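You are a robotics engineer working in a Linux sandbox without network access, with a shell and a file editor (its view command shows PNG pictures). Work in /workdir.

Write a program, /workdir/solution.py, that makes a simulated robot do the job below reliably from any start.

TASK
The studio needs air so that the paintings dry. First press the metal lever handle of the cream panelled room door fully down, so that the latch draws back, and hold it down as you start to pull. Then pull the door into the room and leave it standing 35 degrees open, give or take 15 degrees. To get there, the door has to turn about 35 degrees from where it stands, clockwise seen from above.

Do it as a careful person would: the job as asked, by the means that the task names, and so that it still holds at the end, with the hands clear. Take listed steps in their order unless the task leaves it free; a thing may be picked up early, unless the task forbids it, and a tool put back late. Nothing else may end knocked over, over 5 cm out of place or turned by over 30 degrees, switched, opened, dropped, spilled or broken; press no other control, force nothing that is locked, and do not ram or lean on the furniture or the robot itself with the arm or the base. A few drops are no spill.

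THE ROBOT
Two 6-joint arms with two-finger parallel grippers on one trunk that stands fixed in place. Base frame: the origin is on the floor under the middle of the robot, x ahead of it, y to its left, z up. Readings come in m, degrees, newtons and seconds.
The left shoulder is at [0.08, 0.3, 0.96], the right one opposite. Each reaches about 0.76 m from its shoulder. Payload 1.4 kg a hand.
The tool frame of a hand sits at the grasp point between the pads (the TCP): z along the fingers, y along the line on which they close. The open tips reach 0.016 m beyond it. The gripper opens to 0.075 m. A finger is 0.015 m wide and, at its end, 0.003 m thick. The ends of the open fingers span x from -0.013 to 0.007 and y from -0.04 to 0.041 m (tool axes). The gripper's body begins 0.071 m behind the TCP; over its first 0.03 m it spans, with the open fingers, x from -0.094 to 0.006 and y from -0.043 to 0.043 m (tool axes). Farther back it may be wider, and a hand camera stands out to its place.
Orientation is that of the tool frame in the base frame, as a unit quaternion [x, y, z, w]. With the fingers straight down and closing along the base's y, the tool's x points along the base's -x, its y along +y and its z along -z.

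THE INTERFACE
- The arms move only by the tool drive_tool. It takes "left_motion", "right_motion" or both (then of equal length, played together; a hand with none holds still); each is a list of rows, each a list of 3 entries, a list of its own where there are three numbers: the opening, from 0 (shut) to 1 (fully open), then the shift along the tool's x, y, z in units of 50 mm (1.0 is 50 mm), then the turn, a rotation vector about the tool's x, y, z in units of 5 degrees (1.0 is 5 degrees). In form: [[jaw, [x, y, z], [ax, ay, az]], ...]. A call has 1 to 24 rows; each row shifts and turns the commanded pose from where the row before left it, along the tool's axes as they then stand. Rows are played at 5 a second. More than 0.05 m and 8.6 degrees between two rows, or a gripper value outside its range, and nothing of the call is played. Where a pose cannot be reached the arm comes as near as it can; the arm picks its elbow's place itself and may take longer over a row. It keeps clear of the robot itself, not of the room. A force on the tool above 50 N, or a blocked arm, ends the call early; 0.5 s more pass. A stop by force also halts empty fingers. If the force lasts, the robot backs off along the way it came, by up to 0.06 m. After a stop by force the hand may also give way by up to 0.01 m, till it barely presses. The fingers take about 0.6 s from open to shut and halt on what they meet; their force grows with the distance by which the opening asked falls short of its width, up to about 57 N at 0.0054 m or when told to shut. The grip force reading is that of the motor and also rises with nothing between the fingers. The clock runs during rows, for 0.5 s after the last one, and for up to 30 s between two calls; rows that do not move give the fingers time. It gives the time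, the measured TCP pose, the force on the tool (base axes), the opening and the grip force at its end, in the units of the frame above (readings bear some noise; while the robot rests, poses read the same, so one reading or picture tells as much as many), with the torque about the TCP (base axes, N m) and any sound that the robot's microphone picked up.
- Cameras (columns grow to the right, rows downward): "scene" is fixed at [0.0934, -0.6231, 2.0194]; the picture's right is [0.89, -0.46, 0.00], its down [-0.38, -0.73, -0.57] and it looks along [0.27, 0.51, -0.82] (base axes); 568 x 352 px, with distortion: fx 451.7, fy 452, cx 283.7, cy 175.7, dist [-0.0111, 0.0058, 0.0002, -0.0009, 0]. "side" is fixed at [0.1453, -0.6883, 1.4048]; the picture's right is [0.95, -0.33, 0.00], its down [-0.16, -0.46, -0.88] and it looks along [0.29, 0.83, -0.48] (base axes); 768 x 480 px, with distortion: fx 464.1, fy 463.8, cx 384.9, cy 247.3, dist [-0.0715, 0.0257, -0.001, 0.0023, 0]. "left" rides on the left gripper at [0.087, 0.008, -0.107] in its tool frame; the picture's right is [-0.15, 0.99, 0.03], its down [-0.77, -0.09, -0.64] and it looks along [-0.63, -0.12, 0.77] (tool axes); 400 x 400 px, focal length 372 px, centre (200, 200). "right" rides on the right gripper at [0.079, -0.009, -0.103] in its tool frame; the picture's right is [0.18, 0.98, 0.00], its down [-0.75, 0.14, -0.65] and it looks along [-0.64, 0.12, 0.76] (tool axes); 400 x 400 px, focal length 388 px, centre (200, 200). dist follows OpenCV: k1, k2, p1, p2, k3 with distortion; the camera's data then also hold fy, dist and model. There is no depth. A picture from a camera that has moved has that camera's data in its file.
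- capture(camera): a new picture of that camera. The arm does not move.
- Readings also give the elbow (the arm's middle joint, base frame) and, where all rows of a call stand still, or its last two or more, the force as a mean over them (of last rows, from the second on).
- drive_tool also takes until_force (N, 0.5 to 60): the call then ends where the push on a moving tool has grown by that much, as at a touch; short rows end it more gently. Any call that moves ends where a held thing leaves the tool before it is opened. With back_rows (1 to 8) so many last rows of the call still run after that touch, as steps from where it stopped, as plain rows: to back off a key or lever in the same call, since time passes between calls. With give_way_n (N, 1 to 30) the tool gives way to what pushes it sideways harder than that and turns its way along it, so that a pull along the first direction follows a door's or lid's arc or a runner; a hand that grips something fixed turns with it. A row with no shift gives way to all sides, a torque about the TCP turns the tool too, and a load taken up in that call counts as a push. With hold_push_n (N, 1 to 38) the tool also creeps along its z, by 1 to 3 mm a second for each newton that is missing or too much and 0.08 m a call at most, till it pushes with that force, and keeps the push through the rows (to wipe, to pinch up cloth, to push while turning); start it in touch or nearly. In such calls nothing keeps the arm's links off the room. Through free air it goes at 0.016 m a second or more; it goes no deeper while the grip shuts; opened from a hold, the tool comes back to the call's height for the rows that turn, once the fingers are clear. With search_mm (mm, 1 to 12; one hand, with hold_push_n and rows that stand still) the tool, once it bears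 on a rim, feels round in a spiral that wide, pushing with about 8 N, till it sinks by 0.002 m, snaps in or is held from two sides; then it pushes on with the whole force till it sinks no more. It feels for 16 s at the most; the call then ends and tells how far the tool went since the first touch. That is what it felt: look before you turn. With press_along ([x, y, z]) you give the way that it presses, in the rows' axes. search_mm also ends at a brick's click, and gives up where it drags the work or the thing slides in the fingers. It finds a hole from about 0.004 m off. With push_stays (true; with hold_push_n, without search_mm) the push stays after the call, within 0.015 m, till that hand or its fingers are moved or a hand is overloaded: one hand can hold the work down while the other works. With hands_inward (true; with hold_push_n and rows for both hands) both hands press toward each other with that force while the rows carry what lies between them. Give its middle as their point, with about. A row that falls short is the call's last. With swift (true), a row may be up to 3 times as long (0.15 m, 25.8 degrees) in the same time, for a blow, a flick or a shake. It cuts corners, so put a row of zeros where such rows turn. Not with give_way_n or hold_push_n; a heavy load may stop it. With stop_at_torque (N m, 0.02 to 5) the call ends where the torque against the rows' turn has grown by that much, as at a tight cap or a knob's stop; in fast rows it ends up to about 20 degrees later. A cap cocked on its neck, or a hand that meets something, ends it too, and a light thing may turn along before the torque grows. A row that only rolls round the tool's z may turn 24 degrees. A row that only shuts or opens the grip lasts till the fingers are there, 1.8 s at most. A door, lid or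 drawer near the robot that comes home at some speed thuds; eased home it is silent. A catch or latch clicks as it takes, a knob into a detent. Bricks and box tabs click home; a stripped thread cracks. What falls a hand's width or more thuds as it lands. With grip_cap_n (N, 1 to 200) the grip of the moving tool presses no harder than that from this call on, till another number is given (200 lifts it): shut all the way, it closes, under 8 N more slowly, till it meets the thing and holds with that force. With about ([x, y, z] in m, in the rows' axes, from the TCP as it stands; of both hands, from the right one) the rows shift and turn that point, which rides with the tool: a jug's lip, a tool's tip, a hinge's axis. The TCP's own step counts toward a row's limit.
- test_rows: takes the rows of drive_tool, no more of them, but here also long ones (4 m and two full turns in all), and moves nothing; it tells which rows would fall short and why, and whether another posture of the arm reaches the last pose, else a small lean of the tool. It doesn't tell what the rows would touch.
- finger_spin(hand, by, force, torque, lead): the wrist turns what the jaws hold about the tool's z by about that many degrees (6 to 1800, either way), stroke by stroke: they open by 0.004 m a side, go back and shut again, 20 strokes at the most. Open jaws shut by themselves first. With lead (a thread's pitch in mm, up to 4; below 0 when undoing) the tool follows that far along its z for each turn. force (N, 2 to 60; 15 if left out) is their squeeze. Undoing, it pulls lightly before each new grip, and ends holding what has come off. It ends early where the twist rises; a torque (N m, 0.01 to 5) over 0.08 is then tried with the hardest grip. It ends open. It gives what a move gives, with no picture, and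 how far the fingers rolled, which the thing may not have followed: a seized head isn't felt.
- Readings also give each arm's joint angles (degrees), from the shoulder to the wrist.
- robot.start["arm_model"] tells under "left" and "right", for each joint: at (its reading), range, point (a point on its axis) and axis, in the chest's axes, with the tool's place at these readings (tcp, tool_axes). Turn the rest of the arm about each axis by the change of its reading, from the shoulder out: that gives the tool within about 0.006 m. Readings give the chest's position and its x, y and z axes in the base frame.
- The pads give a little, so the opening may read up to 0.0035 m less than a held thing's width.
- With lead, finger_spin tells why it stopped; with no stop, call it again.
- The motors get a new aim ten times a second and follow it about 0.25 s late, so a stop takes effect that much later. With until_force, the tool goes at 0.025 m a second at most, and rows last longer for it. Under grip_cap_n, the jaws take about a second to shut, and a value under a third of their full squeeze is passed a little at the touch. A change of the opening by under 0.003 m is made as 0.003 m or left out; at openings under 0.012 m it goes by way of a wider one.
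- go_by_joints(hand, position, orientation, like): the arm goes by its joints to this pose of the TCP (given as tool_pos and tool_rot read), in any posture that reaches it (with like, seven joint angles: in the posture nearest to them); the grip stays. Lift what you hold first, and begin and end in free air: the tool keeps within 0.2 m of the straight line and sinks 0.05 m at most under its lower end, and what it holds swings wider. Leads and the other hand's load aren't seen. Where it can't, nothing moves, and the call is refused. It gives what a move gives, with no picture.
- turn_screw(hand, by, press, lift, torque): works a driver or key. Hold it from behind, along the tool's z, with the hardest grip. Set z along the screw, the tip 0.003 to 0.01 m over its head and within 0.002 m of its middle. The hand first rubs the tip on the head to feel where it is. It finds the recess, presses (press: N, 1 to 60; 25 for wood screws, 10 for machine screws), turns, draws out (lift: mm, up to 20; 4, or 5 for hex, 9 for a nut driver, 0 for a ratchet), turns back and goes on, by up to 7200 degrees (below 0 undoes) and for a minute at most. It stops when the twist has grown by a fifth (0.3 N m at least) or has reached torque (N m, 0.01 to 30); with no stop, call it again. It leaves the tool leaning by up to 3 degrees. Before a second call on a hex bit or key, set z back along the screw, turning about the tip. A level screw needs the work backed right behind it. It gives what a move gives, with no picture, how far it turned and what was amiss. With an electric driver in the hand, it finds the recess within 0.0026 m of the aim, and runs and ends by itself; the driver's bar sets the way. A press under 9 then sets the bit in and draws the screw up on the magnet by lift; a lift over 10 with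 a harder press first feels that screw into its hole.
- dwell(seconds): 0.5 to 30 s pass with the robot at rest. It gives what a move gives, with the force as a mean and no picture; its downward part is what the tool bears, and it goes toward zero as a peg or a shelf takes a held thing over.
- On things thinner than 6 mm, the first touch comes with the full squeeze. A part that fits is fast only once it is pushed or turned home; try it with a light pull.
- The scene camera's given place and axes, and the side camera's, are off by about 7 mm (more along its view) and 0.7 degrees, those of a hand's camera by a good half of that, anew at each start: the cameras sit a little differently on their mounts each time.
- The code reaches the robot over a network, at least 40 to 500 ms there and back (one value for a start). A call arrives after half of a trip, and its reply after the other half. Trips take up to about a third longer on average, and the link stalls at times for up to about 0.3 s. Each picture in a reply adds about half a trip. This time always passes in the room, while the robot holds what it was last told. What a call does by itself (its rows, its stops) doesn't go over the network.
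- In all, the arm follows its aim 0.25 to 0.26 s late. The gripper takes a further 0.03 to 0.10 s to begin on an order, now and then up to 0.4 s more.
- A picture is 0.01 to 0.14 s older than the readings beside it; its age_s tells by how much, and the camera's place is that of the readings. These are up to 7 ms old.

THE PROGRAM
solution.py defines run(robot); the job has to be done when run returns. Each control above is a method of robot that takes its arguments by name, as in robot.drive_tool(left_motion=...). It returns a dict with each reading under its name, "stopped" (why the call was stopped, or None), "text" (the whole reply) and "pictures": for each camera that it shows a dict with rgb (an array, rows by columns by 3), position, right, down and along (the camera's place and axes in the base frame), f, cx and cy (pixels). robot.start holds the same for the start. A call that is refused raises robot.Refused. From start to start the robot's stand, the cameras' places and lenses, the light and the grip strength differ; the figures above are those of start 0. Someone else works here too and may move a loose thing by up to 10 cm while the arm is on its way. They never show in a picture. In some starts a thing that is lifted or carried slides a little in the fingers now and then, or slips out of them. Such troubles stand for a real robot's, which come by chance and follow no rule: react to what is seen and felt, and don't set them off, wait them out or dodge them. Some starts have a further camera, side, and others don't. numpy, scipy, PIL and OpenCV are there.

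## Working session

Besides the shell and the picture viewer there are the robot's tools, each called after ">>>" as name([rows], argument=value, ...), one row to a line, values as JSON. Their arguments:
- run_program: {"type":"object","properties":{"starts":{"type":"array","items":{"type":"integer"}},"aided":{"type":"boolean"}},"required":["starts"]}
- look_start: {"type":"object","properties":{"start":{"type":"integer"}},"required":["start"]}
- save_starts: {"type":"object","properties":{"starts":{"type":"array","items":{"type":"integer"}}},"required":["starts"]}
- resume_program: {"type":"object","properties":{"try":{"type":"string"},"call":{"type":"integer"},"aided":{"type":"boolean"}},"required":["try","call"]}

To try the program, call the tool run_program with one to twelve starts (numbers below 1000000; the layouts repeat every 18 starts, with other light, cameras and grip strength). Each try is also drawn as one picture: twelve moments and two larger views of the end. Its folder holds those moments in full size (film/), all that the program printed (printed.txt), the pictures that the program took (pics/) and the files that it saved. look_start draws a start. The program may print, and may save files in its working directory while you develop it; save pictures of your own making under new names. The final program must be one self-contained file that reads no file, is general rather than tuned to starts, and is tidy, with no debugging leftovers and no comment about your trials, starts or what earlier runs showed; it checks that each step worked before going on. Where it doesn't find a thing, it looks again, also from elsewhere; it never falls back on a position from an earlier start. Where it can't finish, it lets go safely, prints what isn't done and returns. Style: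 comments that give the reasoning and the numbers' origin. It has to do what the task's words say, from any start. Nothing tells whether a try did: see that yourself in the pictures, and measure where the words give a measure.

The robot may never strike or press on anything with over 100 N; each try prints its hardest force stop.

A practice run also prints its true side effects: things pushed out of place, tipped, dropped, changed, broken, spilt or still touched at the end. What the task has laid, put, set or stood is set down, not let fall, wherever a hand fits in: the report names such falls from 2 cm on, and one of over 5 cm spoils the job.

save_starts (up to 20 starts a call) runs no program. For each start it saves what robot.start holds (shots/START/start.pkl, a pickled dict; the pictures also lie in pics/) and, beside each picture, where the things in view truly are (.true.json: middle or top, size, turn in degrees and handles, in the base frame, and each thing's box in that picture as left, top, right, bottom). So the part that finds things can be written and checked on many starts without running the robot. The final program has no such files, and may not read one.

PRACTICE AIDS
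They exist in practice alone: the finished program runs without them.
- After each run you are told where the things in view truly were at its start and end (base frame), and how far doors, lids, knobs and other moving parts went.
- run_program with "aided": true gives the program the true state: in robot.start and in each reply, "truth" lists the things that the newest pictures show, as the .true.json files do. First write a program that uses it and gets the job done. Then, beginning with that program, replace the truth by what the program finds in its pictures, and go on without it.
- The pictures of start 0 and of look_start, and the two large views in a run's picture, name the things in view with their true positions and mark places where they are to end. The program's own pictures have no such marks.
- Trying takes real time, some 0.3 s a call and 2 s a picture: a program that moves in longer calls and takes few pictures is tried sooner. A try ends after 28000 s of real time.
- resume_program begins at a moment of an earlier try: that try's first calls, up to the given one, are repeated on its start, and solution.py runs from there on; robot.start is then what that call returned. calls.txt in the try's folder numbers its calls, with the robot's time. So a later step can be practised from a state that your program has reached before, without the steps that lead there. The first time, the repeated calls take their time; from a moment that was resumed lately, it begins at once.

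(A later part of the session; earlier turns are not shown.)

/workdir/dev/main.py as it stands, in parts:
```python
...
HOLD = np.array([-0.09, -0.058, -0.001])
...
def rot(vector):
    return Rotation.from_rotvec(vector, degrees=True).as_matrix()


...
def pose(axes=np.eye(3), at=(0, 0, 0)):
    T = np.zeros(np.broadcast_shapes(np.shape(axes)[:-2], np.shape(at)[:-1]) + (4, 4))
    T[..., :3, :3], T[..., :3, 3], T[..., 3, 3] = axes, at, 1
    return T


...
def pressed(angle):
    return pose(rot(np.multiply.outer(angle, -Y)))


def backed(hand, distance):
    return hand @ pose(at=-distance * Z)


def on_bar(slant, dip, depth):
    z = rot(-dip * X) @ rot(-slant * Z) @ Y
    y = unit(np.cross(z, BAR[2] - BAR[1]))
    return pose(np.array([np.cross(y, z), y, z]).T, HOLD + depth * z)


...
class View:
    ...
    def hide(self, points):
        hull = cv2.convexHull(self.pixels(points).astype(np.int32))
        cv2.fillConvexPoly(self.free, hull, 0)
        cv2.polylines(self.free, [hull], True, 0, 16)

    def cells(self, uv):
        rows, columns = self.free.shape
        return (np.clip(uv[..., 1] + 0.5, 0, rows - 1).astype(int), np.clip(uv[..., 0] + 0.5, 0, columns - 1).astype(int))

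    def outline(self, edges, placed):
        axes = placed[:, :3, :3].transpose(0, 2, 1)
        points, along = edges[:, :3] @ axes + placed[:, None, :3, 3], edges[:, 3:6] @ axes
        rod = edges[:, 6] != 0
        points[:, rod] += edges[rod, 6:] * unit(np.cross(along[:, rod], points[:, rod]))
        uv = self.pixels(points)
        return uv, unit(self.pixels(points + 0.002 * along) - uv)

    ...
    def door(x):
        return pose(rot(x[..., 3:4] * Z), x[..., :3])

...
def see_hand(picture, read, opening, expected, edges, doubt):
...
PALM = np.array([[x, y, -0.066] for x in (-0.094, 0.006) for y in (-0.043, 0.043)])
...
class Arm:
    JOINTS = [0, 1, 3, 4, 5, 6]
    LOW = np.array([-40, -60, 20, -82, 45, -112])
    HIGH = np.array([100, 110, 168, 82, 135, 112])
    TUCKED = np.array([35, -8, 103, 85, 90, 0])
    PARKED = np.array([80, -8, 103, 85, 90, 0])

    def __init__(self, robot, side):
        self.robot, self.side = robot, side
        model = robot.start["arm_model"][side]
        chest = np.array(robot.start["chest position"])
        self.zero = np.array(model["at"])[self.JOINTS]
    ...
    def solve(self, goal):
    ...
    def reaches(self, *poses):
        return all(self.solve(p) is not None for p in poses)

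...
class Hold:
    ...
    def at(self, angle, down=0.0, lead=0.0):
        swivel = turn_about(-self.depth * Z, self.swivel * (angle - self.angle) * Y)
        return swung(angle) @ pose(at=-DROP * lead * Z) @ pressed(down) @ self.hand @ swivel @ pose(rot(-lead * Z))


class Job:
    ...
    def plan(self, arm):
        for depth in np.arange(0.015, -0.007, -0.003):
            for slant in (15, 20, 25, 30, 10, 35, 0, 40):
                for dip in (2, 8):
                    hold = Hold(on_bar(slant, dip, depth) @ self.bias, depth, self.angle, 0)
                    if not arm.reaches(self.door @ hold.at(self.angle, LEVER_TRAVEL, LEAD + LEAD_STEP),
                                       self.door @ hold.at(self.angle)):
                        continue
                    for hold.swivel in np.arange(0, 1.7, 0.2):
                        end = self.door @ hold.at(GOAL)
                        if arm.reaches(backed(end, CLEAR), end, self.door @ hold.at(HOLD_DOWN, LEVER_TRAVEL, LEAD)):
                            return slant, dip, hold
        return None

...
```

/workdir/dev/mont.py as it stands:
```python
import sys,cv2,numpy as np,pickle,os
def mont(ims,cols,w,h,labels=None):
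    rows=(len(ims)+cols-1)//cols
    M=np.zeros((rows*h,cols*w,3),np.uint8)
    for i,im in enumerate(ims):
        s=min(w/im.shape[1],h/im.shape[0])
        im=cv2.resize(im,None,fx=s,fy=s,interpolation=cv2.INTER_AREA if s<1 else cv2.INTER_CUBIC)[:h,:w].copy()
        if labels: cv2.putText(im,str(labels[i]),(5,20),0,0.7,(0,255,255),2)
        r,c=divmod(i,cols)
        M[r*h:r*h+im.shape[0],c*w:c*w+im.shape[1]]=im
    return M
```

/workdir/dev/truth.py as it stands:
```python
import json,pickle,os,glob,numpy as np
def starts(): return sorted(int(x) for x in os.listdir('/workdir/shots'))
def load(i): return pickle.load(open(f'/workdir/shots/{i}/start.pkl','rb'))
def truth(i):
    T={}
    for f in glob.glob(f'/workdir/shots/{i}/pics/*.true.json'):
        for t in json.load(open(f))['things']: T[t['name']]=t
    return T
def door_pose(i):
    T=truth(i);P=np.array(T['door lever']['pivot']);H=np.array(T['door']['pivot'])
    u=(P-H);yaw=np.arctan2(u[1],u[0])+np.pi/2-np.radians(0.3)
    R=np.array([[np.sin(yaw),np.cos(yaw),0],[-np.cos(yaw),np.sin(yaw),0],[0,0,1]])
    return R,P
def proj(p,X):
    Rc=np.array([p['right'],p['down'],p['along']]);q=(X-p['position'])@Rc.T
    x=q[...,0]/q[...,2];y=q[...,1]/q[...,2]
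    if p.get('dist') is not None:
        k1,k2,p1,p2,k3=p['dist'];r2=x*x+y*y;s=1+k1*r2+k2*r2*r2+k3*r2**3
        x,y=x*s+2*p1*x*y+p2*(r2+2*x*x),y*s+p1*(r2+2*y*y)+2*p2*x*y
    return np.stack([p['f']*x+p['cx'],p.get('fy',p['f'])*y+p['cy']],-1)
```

```bash
cd /workdir && cat > dev/t_plan2.py <<'E'
import sys,time;sys.path.insert(0,'dev')
from truth import *
import main as S
np.set_printoptions(precision=0,suppress=True,linewidth=200)
class R: pass
for i,k in [(1,0),(8,0),(7,1)]:
    r=R();r.start=load(i);j=S.Job(r);j.door=S.pose(*door_pose(i));a=j.arms[k]
    print(i)
    for dip in (-6,-2,2,8):
        row=[]
        for s in (15,20,25,30,35):
            o=[]
            for st in [(0.,),(0.,40,0),(0.,40,18)]:
                o.append(next((d for d in range(20,-15,-1) if a.reaches(j.door@S.Hold(S.on_bar(s,dip,d/1e3),d/1e3,0,0).at(*st))),None))
            row.append(o)
        print(' dip',dip,row)
S.Arm.HIGH[2]=175;S.Arm.HIGH[4]=170;S.Arm.LOW[1]=-85
for i,k in [(3,0),(5,0),(11,0),(15,0),(10,1)]:
    r=R();r.start=load(i);j=S.Job(r);j.door=S.pose(*door_pose(i));a=j.arms[k]
    for dip in (2,10):
      for sw in (.6,.8,1.0):
        h=S.Hold(S.on_bar(15,dip,.015),.015,0,sw);e=j.door@h.at(35.)
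        print(i,dip,sw,a.solve(j.door@h.at(10.,40,18)),a.solve(e),a.solve(S.backed(e,.05)),a.solve(S.backed(e,.08)),a.solve(S.pose(at=.04*S.Z)@S.backed(e,.08)@S.pose(S.rot(15*S.X))))
E
python3 dev/t_plan2.py | tr -d '.' | tr -s ' '
```

```text
1
 dip -6 [[7, -5, -2], [11, -4, -2], [14, -4, -3], [15, -7, -8], [14, -13, None]]
 dip -2 [[7, 0, 2], [11, 2, 3], [13, 2, 2], [14, -1, -2], [13, -6, -8]]
 dip 2 [[4, 3, 5], [8, 6, 6], [11, 6, 5], [12, 4, 2], [11, -1, -4]]
 dip 8 [[-2, 6, 6], [2, 8, 8], [4, 9, 8], [5, 8, 5], [4, 4, 0]]
8
 dip -6 [[5, -9, -4], [11, -6, -3], [14, -5, -3], [16, -6, -5], [17, -10, -10]]
 dip -2 [[4, -3, 1], [10, 0, 3], [13, 1, 3], [15, 0, 1], [16, -3, -4]]
 dip 2 [[2, 1, 4], [7, 4, 6], [11, 6, 7], [13, 5, 5], [13, 2, 1]]
 dip 8 [[-6, 4, 6], [0, 8, 9], [4, 10, 10], [6, 10, 9], [7, 7, 5]]
7
 dip -6 [[3, None, -12], [10, -13, -8], [16, -10, -6], [20, -9, -5], [20, -9, -7]]
 dip -2 [[2, -11, -5], [9, -5, 0], [15, -2, 2], [20, 0, 3], [20, -1, 1]]
 dip 2 [[-1, -5, 1], [7, 1, 5], [13, 4, 8], [17, 6, 8], [20, 6, 7]]
 dip 8 [[-9, 1, 5], [0, 7, 10], [6, 10, 13], [11, 12, 14], [14, 13, 13]]
3 2 06 [ 19 43 107 -65 86 25] [ 34 -30 167 -42 111 85] [ 42 -53 171 -23 119 86] [ 50 -67 172 -9 128 87] [ 49 -56 147 24 126 98]
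3 2 08 [ 18 43 107 -62 84 25] [ 27 -30 166 -40 98 84] [ 30 -55 171 -20 101 85] [ 34 -71 171 -4 105 85] [ 35 -59 147 23 107 89]
3 2 10 [ 18 42 106 -59 82 24] [ 21 -29 165 -40 85 84] [ 19 -52 170 -21 83 83] [ 17 -69 171 -5 81 83] [ 20 -58 147 22 86 82]
3 10 06 [ 20 40 106 -54 93 23] [ 33 -34 161 -23 110 89] [ 40 -53 163 -5 117 91] [ 48 -63 162 7 125 93] [ 46 -50 137 35 121 101]
3 10 08 [ 20 39 106 -51 91 23] [ 27 -34 160 -23 97 87] [ 29 -54 163 -5 100 88] [ 32 -66 162 7 102 88] [ 32 -52 138 33 102 92]
3 10 10 [ 19 39 105 -49 89 23] [ 21 -32 160 -24 84 86] [ 19 -52 162 -6 82 85] [ 17 -64 162 6 80 85] [ 19 -51 138 32 84 83]
5 2 06 [ 22 44 106 -63 81 25] [ 29 -31 167 -41 98 84] [ 32 -56 172 -20 101 84] [ 35 -73 172 -4 104 84] [ 37 -60 148 23 107 89]
5 2 08 [ 22 43 105 -61 79 25] [ 23 -30 166 -40 85 83] [ 21 -54 170 -21 82 83] [ 18 -70 171 -5 80 83] [ 22 -59 147 22 86 81]
5 2 10 [ 21 43 104 -58 77 24] [ 17 -27 164 -40 72 82] [ 11 -48 169 -24 66 81] [ 5 -62 170 -10 60 81] [ 9 -54 145 22 67 74]
5 10 06 [ 24 40 105 -53 88 23] [ 28 -35 161 -23 97 85] [ 31 -56 163 -4 100 86] [ 34 -67 162 8 103 87] [ 35 -53 138 33 103 90]
5 10 08 [ 24 40 104 -50 86 23] [ 23 -33 160 -23 84 84] [ 20 -53 162 -5 82 84] [ 18 -65 162 7 80 83] [ 21 -52 138 33 85 82]
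5 10 10 [ 23 40 103 -48 84 23] [ 17 -30 158 -24 72 83] [ 11 -48 161 -7 66 81] [ 5 -59 161 4 61 79] [ 10 -48 136 33 68 74]
11 2 06 [ 26 43 109 -66 93 24] [ 51 -25 165 -45 128 87] [ 63 -41 169 -31 140 89] [ 73 -51 170 -20 150 91] None
11 2 08 [ 26 42 109 -64 91 24] [ 45 -27 166 -43 115 86] [ 54 -48 170 -26 124 87] [ 63 -61 171 -13 132 89] [ 61 -53 146 24 130 101]
11 2 10 [ 25 42 109 -61 89 24] [ 39 -28 166 -42 102 86] [ 44 -51 171 -23 107 86] [ 48 -67 171 -8 111 87] [ 49 -56 147 22 112 93]
11 10 06 [ 28 40 108 -55 100 24] [ 50 -30 159 -24 126 93] [ 61 -44 160 -7 137 98] [ 71 -51 159 5 146 103] None
11 10 08 [ 27 39 107 -53 98 24] [ 44 -31 160 -24 113 91] [ 53 -49 162 -7 121 94] [ 60 -59 162 5 129 96] [ 57 -47 137 35 123 105]
11 10 10 [ 27 39 107 -50 96 24] [ 38 -31 160 -25 101 90] [ 42 -51 163 -7 104 91] [ 46 -63 163 5 108 92] [ 45 -50 138 32 106 96]
15 2 06 [ 29 48 102 -64 90 24] [ 48 -16 165 -53 120 86] [ 57 -34 171 -41 129 87] [ 65 -46 173 -30 137 88] [ 64 -47 148 17 134 103]
15 2 08 [ 28 48 102 -62 88 24] [ 43 -18 165 -52 107 85] [ 48 -38 172 -37 113 86] [ 54 -54 174 -23 119 87] [ 54 -51 150 15 118 95]
15 2 10 [ 28 47 102 -59 87 24] [ 37 -18 164 -50 95 85] [ 39 -39 171 -36 97 85] [ 40 -57 173 -20 98 85] [ 42 -53 150 14 100 88]
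15 10 06 [ 31 45 101 -54 97 24] [ 48 -23 159 -32 119 91] [ 56 -40 163 -17 127 94] [ 63 -49 163 -6 134 96] [ 61 -42 138 30 128 108]
15 10 08 [ 30 45 101 -52 95 24] [ 42 -23 160 -33 106 89] [ 47 -43 164 -17 111 91] [ 52 -55 165 -5 116 92] [ 51 -46 140 27 113 98]
15 10 10 [ 30 44 100 -49 94 24] [ 37 -23 159 -33 94 88] [ 38 -43 164 -18 95 88] [ 39 -56 165 -5 96 89] [ 39 -47 141 25 97 90]
10 2 06 [ 32 50 94 -58 100 -25] [ 27 -18 161 -48 85 -83] [ 26 -38 168 -35 83 -83] [ 24 -54 171 -22 82 -84] [ 22 -50 147 13 79 -86]
10 2 08 [ 32 49 93 -55 102 -25] [ 32 -17 160 -47 97 -83] [ 34 -36 167 -35 99 -83] [ 36 -51 169 -23 101 -82] [ 34 -49 146 13 96 -81]
10 2 10 [ 33 49 93 -52 103 -24] [ 37 -15 158 -46 108 -82] [ 42 -32 164 -35 113 -81] [ 46 -44 167 -26 118 -81] [ 43 -44 144 14 112 -75]
10 10 06 [ 30 47 93 -48 93 -23] [ 27 -23 156 -30 85 -85] [ 26 -41 160 -16 84 -85] [ 25 -53 161 -5 83 -86] [ 24 -45 137 26 81 -88]
10 10 08 [ 30 46 93 -45 95 -23] [ 32 -21 154 -30 97 -84] [ 34 -39 159 -16 99 -83] [ 36 -51 160 -6 101 -83] [ 34 -43 136 25 97 -81]
10 10 10 [ 31 46 92 -42 97 -23] [ 37 -19 152 -29 108 -82] [ 42 -35 157 -17 113 -81] [ 46 -45 158 -8 117 -80] [ 43 -39 134 26 111 -75]
```

```bash
cd /workdir && sed -i 's/LOW = np.array(\[-40, -60, 20, -82, 45, -112\])/LOW = np.array([-40, -75, 19, -82, 45, -112])/; s/HIGH = np.array(\[100, 110, 168,/HIGH = np.array([100, 110, 171,/; s/for dip in (2, 8):/for dip in (6, 3, 10):/; s/np.arange(0.015, -0.007, -0.003)/np.arange(0.015, -0.006, -0.002)/; s/np.arange(0, 1.7, 0.2)/np.arange(0.2, 1.3, 0.2)/' dev/main.py && python3 dev/t_plan.py | tr -d '.' | tr -s ' ' | cut -d' ' -f1-7,26- ; cat dev/main.py dev/wrap.py > solution.py
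```

```text
0 right 25 3 0009 08 05s 93 25] [ 28 54 92 -64 97 24] [ 55 -38 165 -28 130 89]
1 right 20 3 0007 08 06s 90 25] [ 25 54 92 -60 94 24] [ 50 -37 168 -33 124 88]
2 right 15 6 0015 06 00s -37 84 25] [ 24 47 98 -56 89 24] [ 46 -54 168 -14 118 88]
3 right 15 6 0015 06 00s -45 84 25] [ 19 42 107 -59 89 24] [ 49 -66 167 -0 126 90]
4 right 15 6 0015 08 00s -43 90 24] [ 28 45 103 -57 95 24] [ 60 -51 167 -14 129 92]
5 right 15 6 0015 04 00s -44 80 25] [ 24 43 106 -61 86 24] [ 51 -67 167 -0 127 88]
6 right 15 6 0015 08 00s -48 88 24] [ 25 43 108 -60 92 24] [ 53 -64 170 -4 122 91]
7 left 30 6 0013 04 02s -36 93 -26] [ 28 57 90 -69 88 -24] [ 12 -44 165 -22 55 -85]
8 right 25 6 0007 06 06s 92 24] [ 28 54 92 -63 97 23] [ 56 -40 162 -20 135 91]
9 right 15 6 0015 06 00s -46 82 25] [ 24 44 107 -61 87 24] [ 47 -69 171 -2 117 88]
10 left 15 6 0015 02 00s -31 101 -25] [ 30 49 95 -58 93 -24] [ 1 -47 166 -19 45 -88]
11 right 15 6 0015 08 00s -47 90 24] [ 27 41 108 -58 94 24] [ 62 -60 166 -3 131 93]
12 right 15 6 0015 06 00s -35 88 24] [ 29 49 96 -56 94 24] [ 60 -42 167 -23 132 91]
13 right 15 3 0015 06 00s 83 25] [ 24 50 94 -57 89 24] [ 50 -43 168 -28 124 87]
14 right 15 6 0015 06 00s 85 25] [ 28 49 94 -54 90 24] [ 51 -47 166 -19 120 89]
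15 right 15 6 0015 08 00s -42 88 24] [ 29 46 102 -57 92 24] [ 53 -55 169 -13 118 89]
16 right 25 3 0007 08 06s 93 25] [ 27 53 92 -63 97 24] [ 54 -39 164 -26 131 89]
17 right 20 3 0013 06 02s 88 25] [ 28 54 92 -62 93 24] [ 58 -35 168 -34 134 88]
```

>>> run_program(starts=[1,7,11], aided=true)

```text
start 1: the program crashed; ended at 37 s after 21 calls; force stops 0; side effects: panel door lever is still touched; picture: runs/005_start1/film.png
truly, at the start (base frame, m): door lever middle [0.828, 0.073, 1.014], turned to -0.0 degrees (shut 0.0, open 40.0); door middle [0.632, 0.286, 0.992], turned to 0.0 degrees (shut 0.0, open 100.0)
truly, at the end (base frame, m): door lever middle [0.834, 0.067, 0.988], turned to 40.0 degrees (shut 0.0, open 40.0); door middle [0.632, 0.286, 0.992], turned to -0.0 degrees (shut 0.0, open 100.0)
truly, parts that move: door lever turns from 0 (shut) to 40 (open) degrees: -0 at the start, -0 to 40 on the way, 40 at the end; door turns from 0 (shut) to 100 (open) degrees: 0 at the start, 0 to 0 on the way, -0 at the end
  70 -29  63  81] F [-6.7, -2.5, 0.4] M 0.07 o 0.075 0.1 [-0.0, 0.0] 
  see: tcp [ -71.2 -140.8   -4.7] vs expected [-14.9 -13.5  20.1] [ 3.  -2.5  1.9] share 0.77
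  plan right (20, 6, 0.015, 0.6) 0.0s
['grasp'] 19.3 err [  0.6  -0.8 -14. ] [1.  0.5 0.2] q [ 24  51  72 -28  89  78] F [-5.5, -2.1, -2.1] M 0.13 o 0.075 0.0 [-0.0, 0.0] 
  see: tcp [-106.4 -108.3  -13.9] vs expected [-0.3 -4.2 -2.9] [ 0.3  0.8 -1.6] share 0.69
  plan right (20, 3, 0.015, 0.8) 0.0s
['grasp'] 23.0 err [-4.7  4.2  8.9] [-1.   0.6 -0.3] q [ 25  75  25 -11  90  80] F [-8.8, -2.9, -0.1] M 0.10 o 0.075 0.0 [-0.0, 0.0] 
['grasp'] 24.5 err [-2.5  2.9  6. ] [-0.7  0.4 -0.3] q [ 25  76  23 -10  90  80] F [-7.4, -3.0, 0.8] M 0.19 o 0.0156 50.1 [-0.0, -0.0] 
  see: tcp [-84.1 -51.2  -0.3] vs expected [-5.9 -5.8 -5.2] [ 1.2 -0.7  0.4] share 0.76
['press'] 29.6 err [-2.8  2.1 17.1] [ 0.2 -0.9  8.5] q [ 24  83  26 -32  85  39] F [-11.4, -5.6, 4.2] M 1.48 o 0.016 50.0 [40.0, 0.0] 
      state [ 0. 40. 12.] felt 43.3
['press'] 31.0 err [-2.9  2.1 25. ] [-0.6 -2.1 10.5] q [ 24  83  27 -34  85  35] F [-9.5, -5.5, 4.2] M 1.76 o 0.0179 50.0 [40.0, 0.0] 
      state [ 0. 40. 18.] felt 47.5
['press'] 32.4 err [-2.5  1.9 33.6] [-0.5 -3.1 11.3] q [ 24  83  28 -36  86  30] F [4.5, 0.0, 2.9] M 2.03 o 0.0202 49.9 [40.0, 0.0] 
      state [ 0. 40. 24.] felt 52.4
['press'] 33.9 err [-2.4  2.  42.2] [-0.4 -4.1 12.6] q [ 24  84  28 -37  86  26] F [2.9, 0.2, 2.8] M 2.22 o 0.0226 49.7 [40.0, 0.0] 
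      state [ 0. 40. 30.] felt 57.0
['press'] 35.3 err [-1.5  0.8 51.2] [ 0.2 -5.7 13.2] q [ 25  84  28 -39  87  20] F [-0.1, -2.0, 4.8] M 2.37 o 0.0257 50.4 [40.0, -0.0] 
      state [ 0. 40. 36.] felt 62.1
['press'] 36.6 err [-1.7  0.5 60.3] [ 1.3 -7.7 15.1] q [ 25  85  27 -42  88  16] F [-6.9, -4.5, 5.3] M 2.62 o 0.0277 50.3 [40.0, -0.0] 
      state [ 0. 40. 42.] felt 65.9
Traceback (most recent call last):
  File "solution.py", line 552, in run
    _run(robot)
    ~~~~^^^^^^^
  File "solution.py", line 511, in run
    Job(robot).do()
    ~~~~~~~~~~~~~^^
  File "solution.py", line 504, in do
    self.pull(self.press())
              ~~~~~~~~~~^^
  File "solution.py", line 483, in press
    raise Setback("the lever did not go down to its stop")
<run_path>.Setback: the lever did not go down to its stop

start 7: the program crashed; ended at 42 s after 21 calls; force stops 0; side effects: panel door lever is still touched; picture: runs/005_start7/film.png
truly, at the start (base frame, m): door lever middle [0.837, -0.035, 1.023], turned to -0.0 degrees (shut 0.0, open 40.0); door middle [0.816, 0.253, 1.002], turned to 0.0 degrees (shut 0.0, open 100.0)
truly, at the end (base frame, m): door lever middle [0.836, -0.044, 0.998], turned to 40.0 degrees (shut 0.0, open 40.0); door middle [0.815, 0.253, 1.002], turned to 0.2 degrees (shut 0.0, open 100.0)
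truly, parts that move: door lever turns from 0 (shut) to 40 (open) degrees: -0 at the start, -0 to 40 on the way, 40 at the end; door turns from 0 (shut) to 100 (open) degrees: 0 at the start, 0 to 0.2 on the way, 0.2 at the end
0.1 -0.4] q [ 34  47  73 -24 119 -78] F [-5.9, 4.2, 1.9] M 0.07 o 0.075 0.1 [-0.0, 0.0] 
  see: tcp [-118.5 -153.3   11.4] vs expected [ 9.3 -0.2  1.7] [-1.   1.  -1.8] share 0.71
  plan left (30, 6, 0.005, 0.4) 0.7s
['grasp'] 19.6 err [-3.3 -0.7  7.1] [-0.5  0.  -0.2] q [ 26  50  68 -23  89 -80] F [-0.8, -0.7, 0.5] M 0.19 o 0.075 0.1 [-0.0, 0.0] 
  see: tcp [-112.1 -105.     9.6] vs expected [-2.1 -1.4  0.8] [-0.2 -0.2  0. ] share 0.68
  plan left (30, 6, 0.007, 0.4) 0.6s
['grasp'] 24.1 err [-1.2 -0.5  7.6] [-0.3 -0.1 -0.1] q [ 26  75  21   0  89 -80] F [-6.3, 2.1, 1.1] M 0.06 o 0.075 0.0 [-0.0, 0.0] 
['grasp'] 25.7 err [-1.1 -1.1  1.4] [ 0.2 -0.2 -0.1] q [ 26  75  22  -1  89 -80] F [0.0, -0.2, 2.2] M 0.32 o 0.0156 51.9 [-0.0, -0.0] 
  see: tcp [-85.7 -52.2   0. ] vs expected [0.5 0.5 0.7] [0.7 0.1 0.4] share 0.75
['press'] 31.4 err [-0.1  0.2 18.1] [ 0.9 -1.1  8.5] q [ 26  86  26 -37  90 -42] F [-9.3, 4.2, 4.4] M 1.43 o 0.0161 52.0 [39.2, 0.1] 
      state [ 0. 40. 12.] felt 42.7
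['press'] 33.3 err [-1.2 -0.2 25.8] [ 0.2 -2.5  9.9] q [ 26  87  26 -39  90 -38] F [-4.5, 1.6, 4.3] M 1.71 o 0.0177 52.0 [40.0, 0.2] 
      state [ 0. 40. 18.] felt 47.2
['press'] 35.3 err [-0.  -0.3 34.3] [ 0.2 -3.6 11. ] q [ 26  89  23 -39  89 -33] F [4.7, -3.4, 2.5] M 2.00 o 0.0199 51.4 [40.0, 0.1] 
      state [ 0. 40. 24.] felt 51.8
['press'] 37.2 err [ 0.6 -0.5 41.9] [ 0.4 -4.6 12.3] q [ 25  90  21 -39  89 -28] F [-3.9, 1.6, 5.2] M 2.14 o 0.0223 52.1 [40.0, 0.1] 
      state [ 0. 40. 30.] felt 56.2
['press'] 39.1 err [-0.3 -0.5 50.1] [ 1.2 -5.7 13.4] q [ 25  91  20 -40  88 -23] F [-5.5, 1.2, 7.6] M 2.39 o 0.0248 51.6 [40.0, 0.1] 
      state [ 0. 40. 36.] felt 60.6
['press'] 41.0 err [-2.3 -1.1 60.8] [ 2.8 -8.4 13.9] q [ 24  92  19 -44  86 -17] F [3.9, -2.6, 2.7] M 2.46 o 0.0274 52.0 [40.0, 0.2] 
      state [ 0. 40. 42.] felt 65.4
Traceback (most recent call last):
  File "solution.py", line 552, in run
    _run(robot)
    ~~~~^^^^^^^
  File "solution.py", line 511, in run
    Job(robot).do()
    ~~~~~~~~~~~~~^^
  File "solution.py", line 504, in do
    self.pull(self.press())
              ~~~~~~~~~~^^
  File "solution.py", line 483, in press
    raise Setback("the lever did not go down to its stop")
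<run_path>.Setback: the lever did not go down to its stop

start 11: the program ran to its end; ended at 52 s after 21 calls; force stops 0; side effects: none; picture: runs/005_start11/film.png
truly, at the start (base frame, m): door lever middle [0.763, 0.064, 1.024], turned to -0.0 degrees (shut 0.0, open 40.0); door middle [0.569, 0.278, 1.002], turned to 0.0 degrees (shut 0.0, open 100.0)
truly, at the end (base frame, m): door lever middle [0.415, -0.117, 1.024], turned to -0.0 degrees (shut 0.0, open 40.0); door middle [0.371, 0.168, 1.002], turned to 33.4 degrees (shut 0.0, open 100.0)
truly, parts that move: door lever turns from 0 (shut) to 40 (open) degrees: -0 at the start, -0 to 40 on the way, -0 at the end; door turns from 0 (shut) to 100 (open) degrees: 0 at the start, 0 to 33.4 on the way, 33.4 at the end
0] 
  plan right (15, 6, 0.015, 0.8) 0.0s
['grasp'] 14.2 err [ 0.3 -4.8  1.8] [ 0.7 -0.6 -0.2] q [ 16  35  92 -29  59  79] F [0.2, -0.9, 0.8] M 0.15 o 0.0752 0.1 [-0.0, 0.0] 
['grasp'] 15.2 err [ 0.  -3.1  0.8] [ 0.6 -0.4 -0.2] q [ 16  35  92 -30  59  79] F [-6.4, -2.9, 1.2] M 0.05 o 0.0752 0.0 [-0.0, 0.0] 
  see: tcp [ -94.7 -168.    17.6] vs expected [15.4  8.5 -8.4] [-1.1 -0.5 -3.3] share 0.75
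  plan right (15, 6, 0.015, 0.8) 0.0s
['grasp'] 18.4 err [-1.  -2.6  4.1] [-0.3 -0.  -0.4] q [ 25  41  85 -29  87  83] F [-6.6, -3.3, 0.7] M 0.13 o 0.0752 0.1 [-0.0, 0.0] 
  see: tcp [-101.8 -107.6    8.5] vs expected [0.3 0.5 0.8] [-0.5  1.   0.4] share 0.7
  plan right (15, 6, 0.015, 0.8) 0.0s
['grasp'] 22.4 err [-1.  -2.8  6.2] [-0.8  0.2 -0.1] q [ 25  57  56 -17  88  83] F [-8.0, -5.7, 0.1] M 0.08 o 0.0752 0.1 [-0.0, 0.0] 
['grasp'] 24.0 err [-1.  -3.  -1.7] [ 0.9 -0.2 -0. ] q [ 25  57  56 -16  89  83] F [-7.7, -3.4, 0.7] M 0.30 o 0.0148 50.5 [-0.0, -0.0] 
  see: tcp [-84.6 -45.5  -4.5] vs expected [ 0.3 -0.2  0.9] [0.5 0.2 0.3] share 0.78
['press'] 29.6 err [-2.2  3.3 18.8] [-0.6 -0.4 10.5] q [ 25  64  62 -41  90  44] F [-7.5, -4.4, 4.4] M 1.98 o 0.0152 50.7 [40.0, 0.0] 
      state [ 0. 40. 12.] felt 41.7
['press'] 31.3 err [-2.   3.8 28. ] [-1.1 -1.2 14.7] q [ 25  65  62 -42  90  42] F [-1.0, -3.4, 2.7] M 2.59 o 0.016 50.5 [40.0, 0.0] 
      state [ 0. 40. 18.] felt 43.5
['pull'] 33.8 err [ 1.8  6.2 28.3] [-1.9 -2.9 14.6] q [ 25  60  71 -48  92  42] F [7.0, 1.2, 0.7] M 2.38 o 0.016 51.1 [40.0, 1.6] 
      state [ 2. 40. 18.] felt 43.7
['pull'] 36.2 err [ 8.   2.7 27.9] [ 1.4 -6.9 13.7] q [ 26  42 104 -60 101  40] F [5.5, 7.5, -0.2] M 2.53 o 0.0164 51.3 [40.0, 9.2] 
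      state [10. 40. 18.] felt 42.5
['pull'] 40.3 err [ 4.1 -2.2 -1. ] [-0.3 -2.   0.4] q [ 25  33 101 -35  92  85] F [1.8, 2.3, -0.3] M 0.49 o 0.0148 51.3 [-0.0, 9.6] ['heard: thud']
      state [10.  0.  0.] felt -0.4
['pull'] 45.9 err [ 8.8 -6.4 -0.7] [-0.1 -2.8 -0.2] q [ 42 -25 162 -35 114  92] F [6.6, 7.5, -0.2] M 1.01 o 0.0152 51.0 [-0.0, 33.4] 
      state [35.] felt -4.2
['let_go'] 47.4 err [ 3.4 -1.4  3.1] [-0.5 -0.6 -0.2] q [ 42 -26 162 -35 113  92] F [2.9, 1.2, 0.5] M 0.09 o 0.0748 0.1 [-0.0, 33.4] 
['let_go'] 49.8 err [0.4 0.5 3.3] [-0.4  0.2 -0.1] q [ 57 -58 166  -6 126  95] F [2.7, -0.6, -0.1] M 0.09 o 0.0748 0.2 [-0.0, 33.4] 
(np.float64(33.35932067291777), np.float64(0.7179062150035279))
  see: tcp [ -85.1 -142.3   17.1] vs expected [ 13.6   3.  -18.2] [ 0.2 -1.8  1.6] share 0.71
```

```bash
cd /workdir && cat > dev/t_press.py <<'E'
import sys,time,glob;sys.path.insert(0,'dev')
from mont import *
import main as S
np.set_printoptions(precision=1,suppress=True,linewidth=200)
def draw(pic,read,opening,hand,edges,scale=1):
    v=S.View(pic);tool=S.inv(v.pose)@read
    for sign in (1,-1): v.hide(((S.FINGER+opening/2*S.Y)*[1,sign,1])@tool[:3,:3].T+tool[:3,3])
    v.hide(S.PALM@tool[:3,:3].T+tool[:3,3])
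    im=pic['rgb'][...,::-1].copy()
    cs,_=cv2.findContours(v.free,cv2.RETR_LIST,cv2.CHAIN_APPROX_SIMPLE);cv2.drawContours(im,cs,-1,(0,200,0),1)
    uv,_=v.outline(np.array(edges),(tool@S.inv(hand))[None]);uv=uv[0]
    for p in uv[v.free[v.cells(uv)]>0]: cv2.circle(im,tuple(np.round(p*8).astype(int)),8,(255,0,255),-1,cv2.LINE_AA,3)
    return im
if __name__=='__main__':
  ims=[]
  for f in sys.argv[1:]:
    seen,log=pickle.load(open(f+'/seen.pkl','rb'))
    for a,out,tr in seen[:3]: ims.append(draw(a[0],a[1],a[2],out[0],a[4]))
    H=seen[2][1][0]
    for k,(pic,read,op,tr,felt) in enumerate(log):
        E=S.LEAF_NEAR+S.FRAME_NEAR
        h,th,sh=S.see_hand(pic,read,op,S.pressed(35.)@H,E,np.array([.003,.003,.003,3,3,5,6]))
        c=S.inv(H)@np.r_[H[0,3],S.HOLD[1:],1];p=h@c
        print(f[-8:],tr['door lever'],'felt %.1f theta %.1f pos %.1f'%(felt,35+th,np.degrees(np.arctan2(-p[2],-p[0])-np.arctan2(.001,-H[0,3]))),p[:3]*1e3,'%.1f'%(1e3*np.hypot(p[0],p[2])),round(sh,2))
        if k==1: ims.append(draw(pic,read,op,h,E))
  cv2.imwrite('dev/z.png',mont(ims,4,400,400))
E
python3 dev/t_press.py runs/005_start1 runs/005_start7 runs/005_start11
```

```text
5_start1 40.0 felt 43.3 theta 40.4 pos 40.7 [-62.4 -53.9 -54.9] 83.2 0.75
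5_start1 40.0 felt 47.5 theta 41.4 pos 41.1 [-62.  -53.8 -55.5] 83.2 0.71
5_start1 40.0 felt 52.4 theta 42.4 pos 41.4 [-61.6 -54.1 -55.6] 83.0 0.69
5_start1 40.0 felt 57.0 theta 42.7 pos 41.1 [-61.4 -55.5 -54.8] 82.3 0.71
5_start1 40.0 felt 62.1 theta 43.6 pos 41.2 [-60.4 -56.5 -54.1] 81.1 0.63
5_start1 40.0 felt 65.9 theta 47.2 pos 45.4 [-58.2 -60.3 -60.5] 84.0 0.44
5_start7 39.2 felt 42.7 theta 39.6 pos 39.5 [-64.1 -55.8 -54.1] 83.9 0.75
5_start7 40.0 felt 47.2 theta 41.0 pos 40.3 [-64.1 -55.7 -55.6] 84.8 0.7
5_start7 40.0 felt 51.8 theta 42.0 pos 40.6 [-61.8 -54.  -54.3] 82.2 0.78
5_start7 40.0 felt 56.2 theta 42.6 pos 40.5 [-63.  -55.1 -55.1] 83.7 0.71
5_start7 40.0 felt 60.6 theta 41.0 pos 38.4 [-63.3 -57.1 -51.5] 81.6 0.54
5_start7 40.0 felt 65.4 theta 45.2 pos 43.5 [-62.3 -59.3 -60.4] 86.8 0.41
_start11 40.0 felt 41.7 theta 40.1 pos 40.5 [-63.1 -56.4 -55.1] 83.7 0.76
_start11 40.0 felt 43.5 theta 40.1 pos 40.1 [-63.  -56.3 -54.3] 83.2 0.74
```

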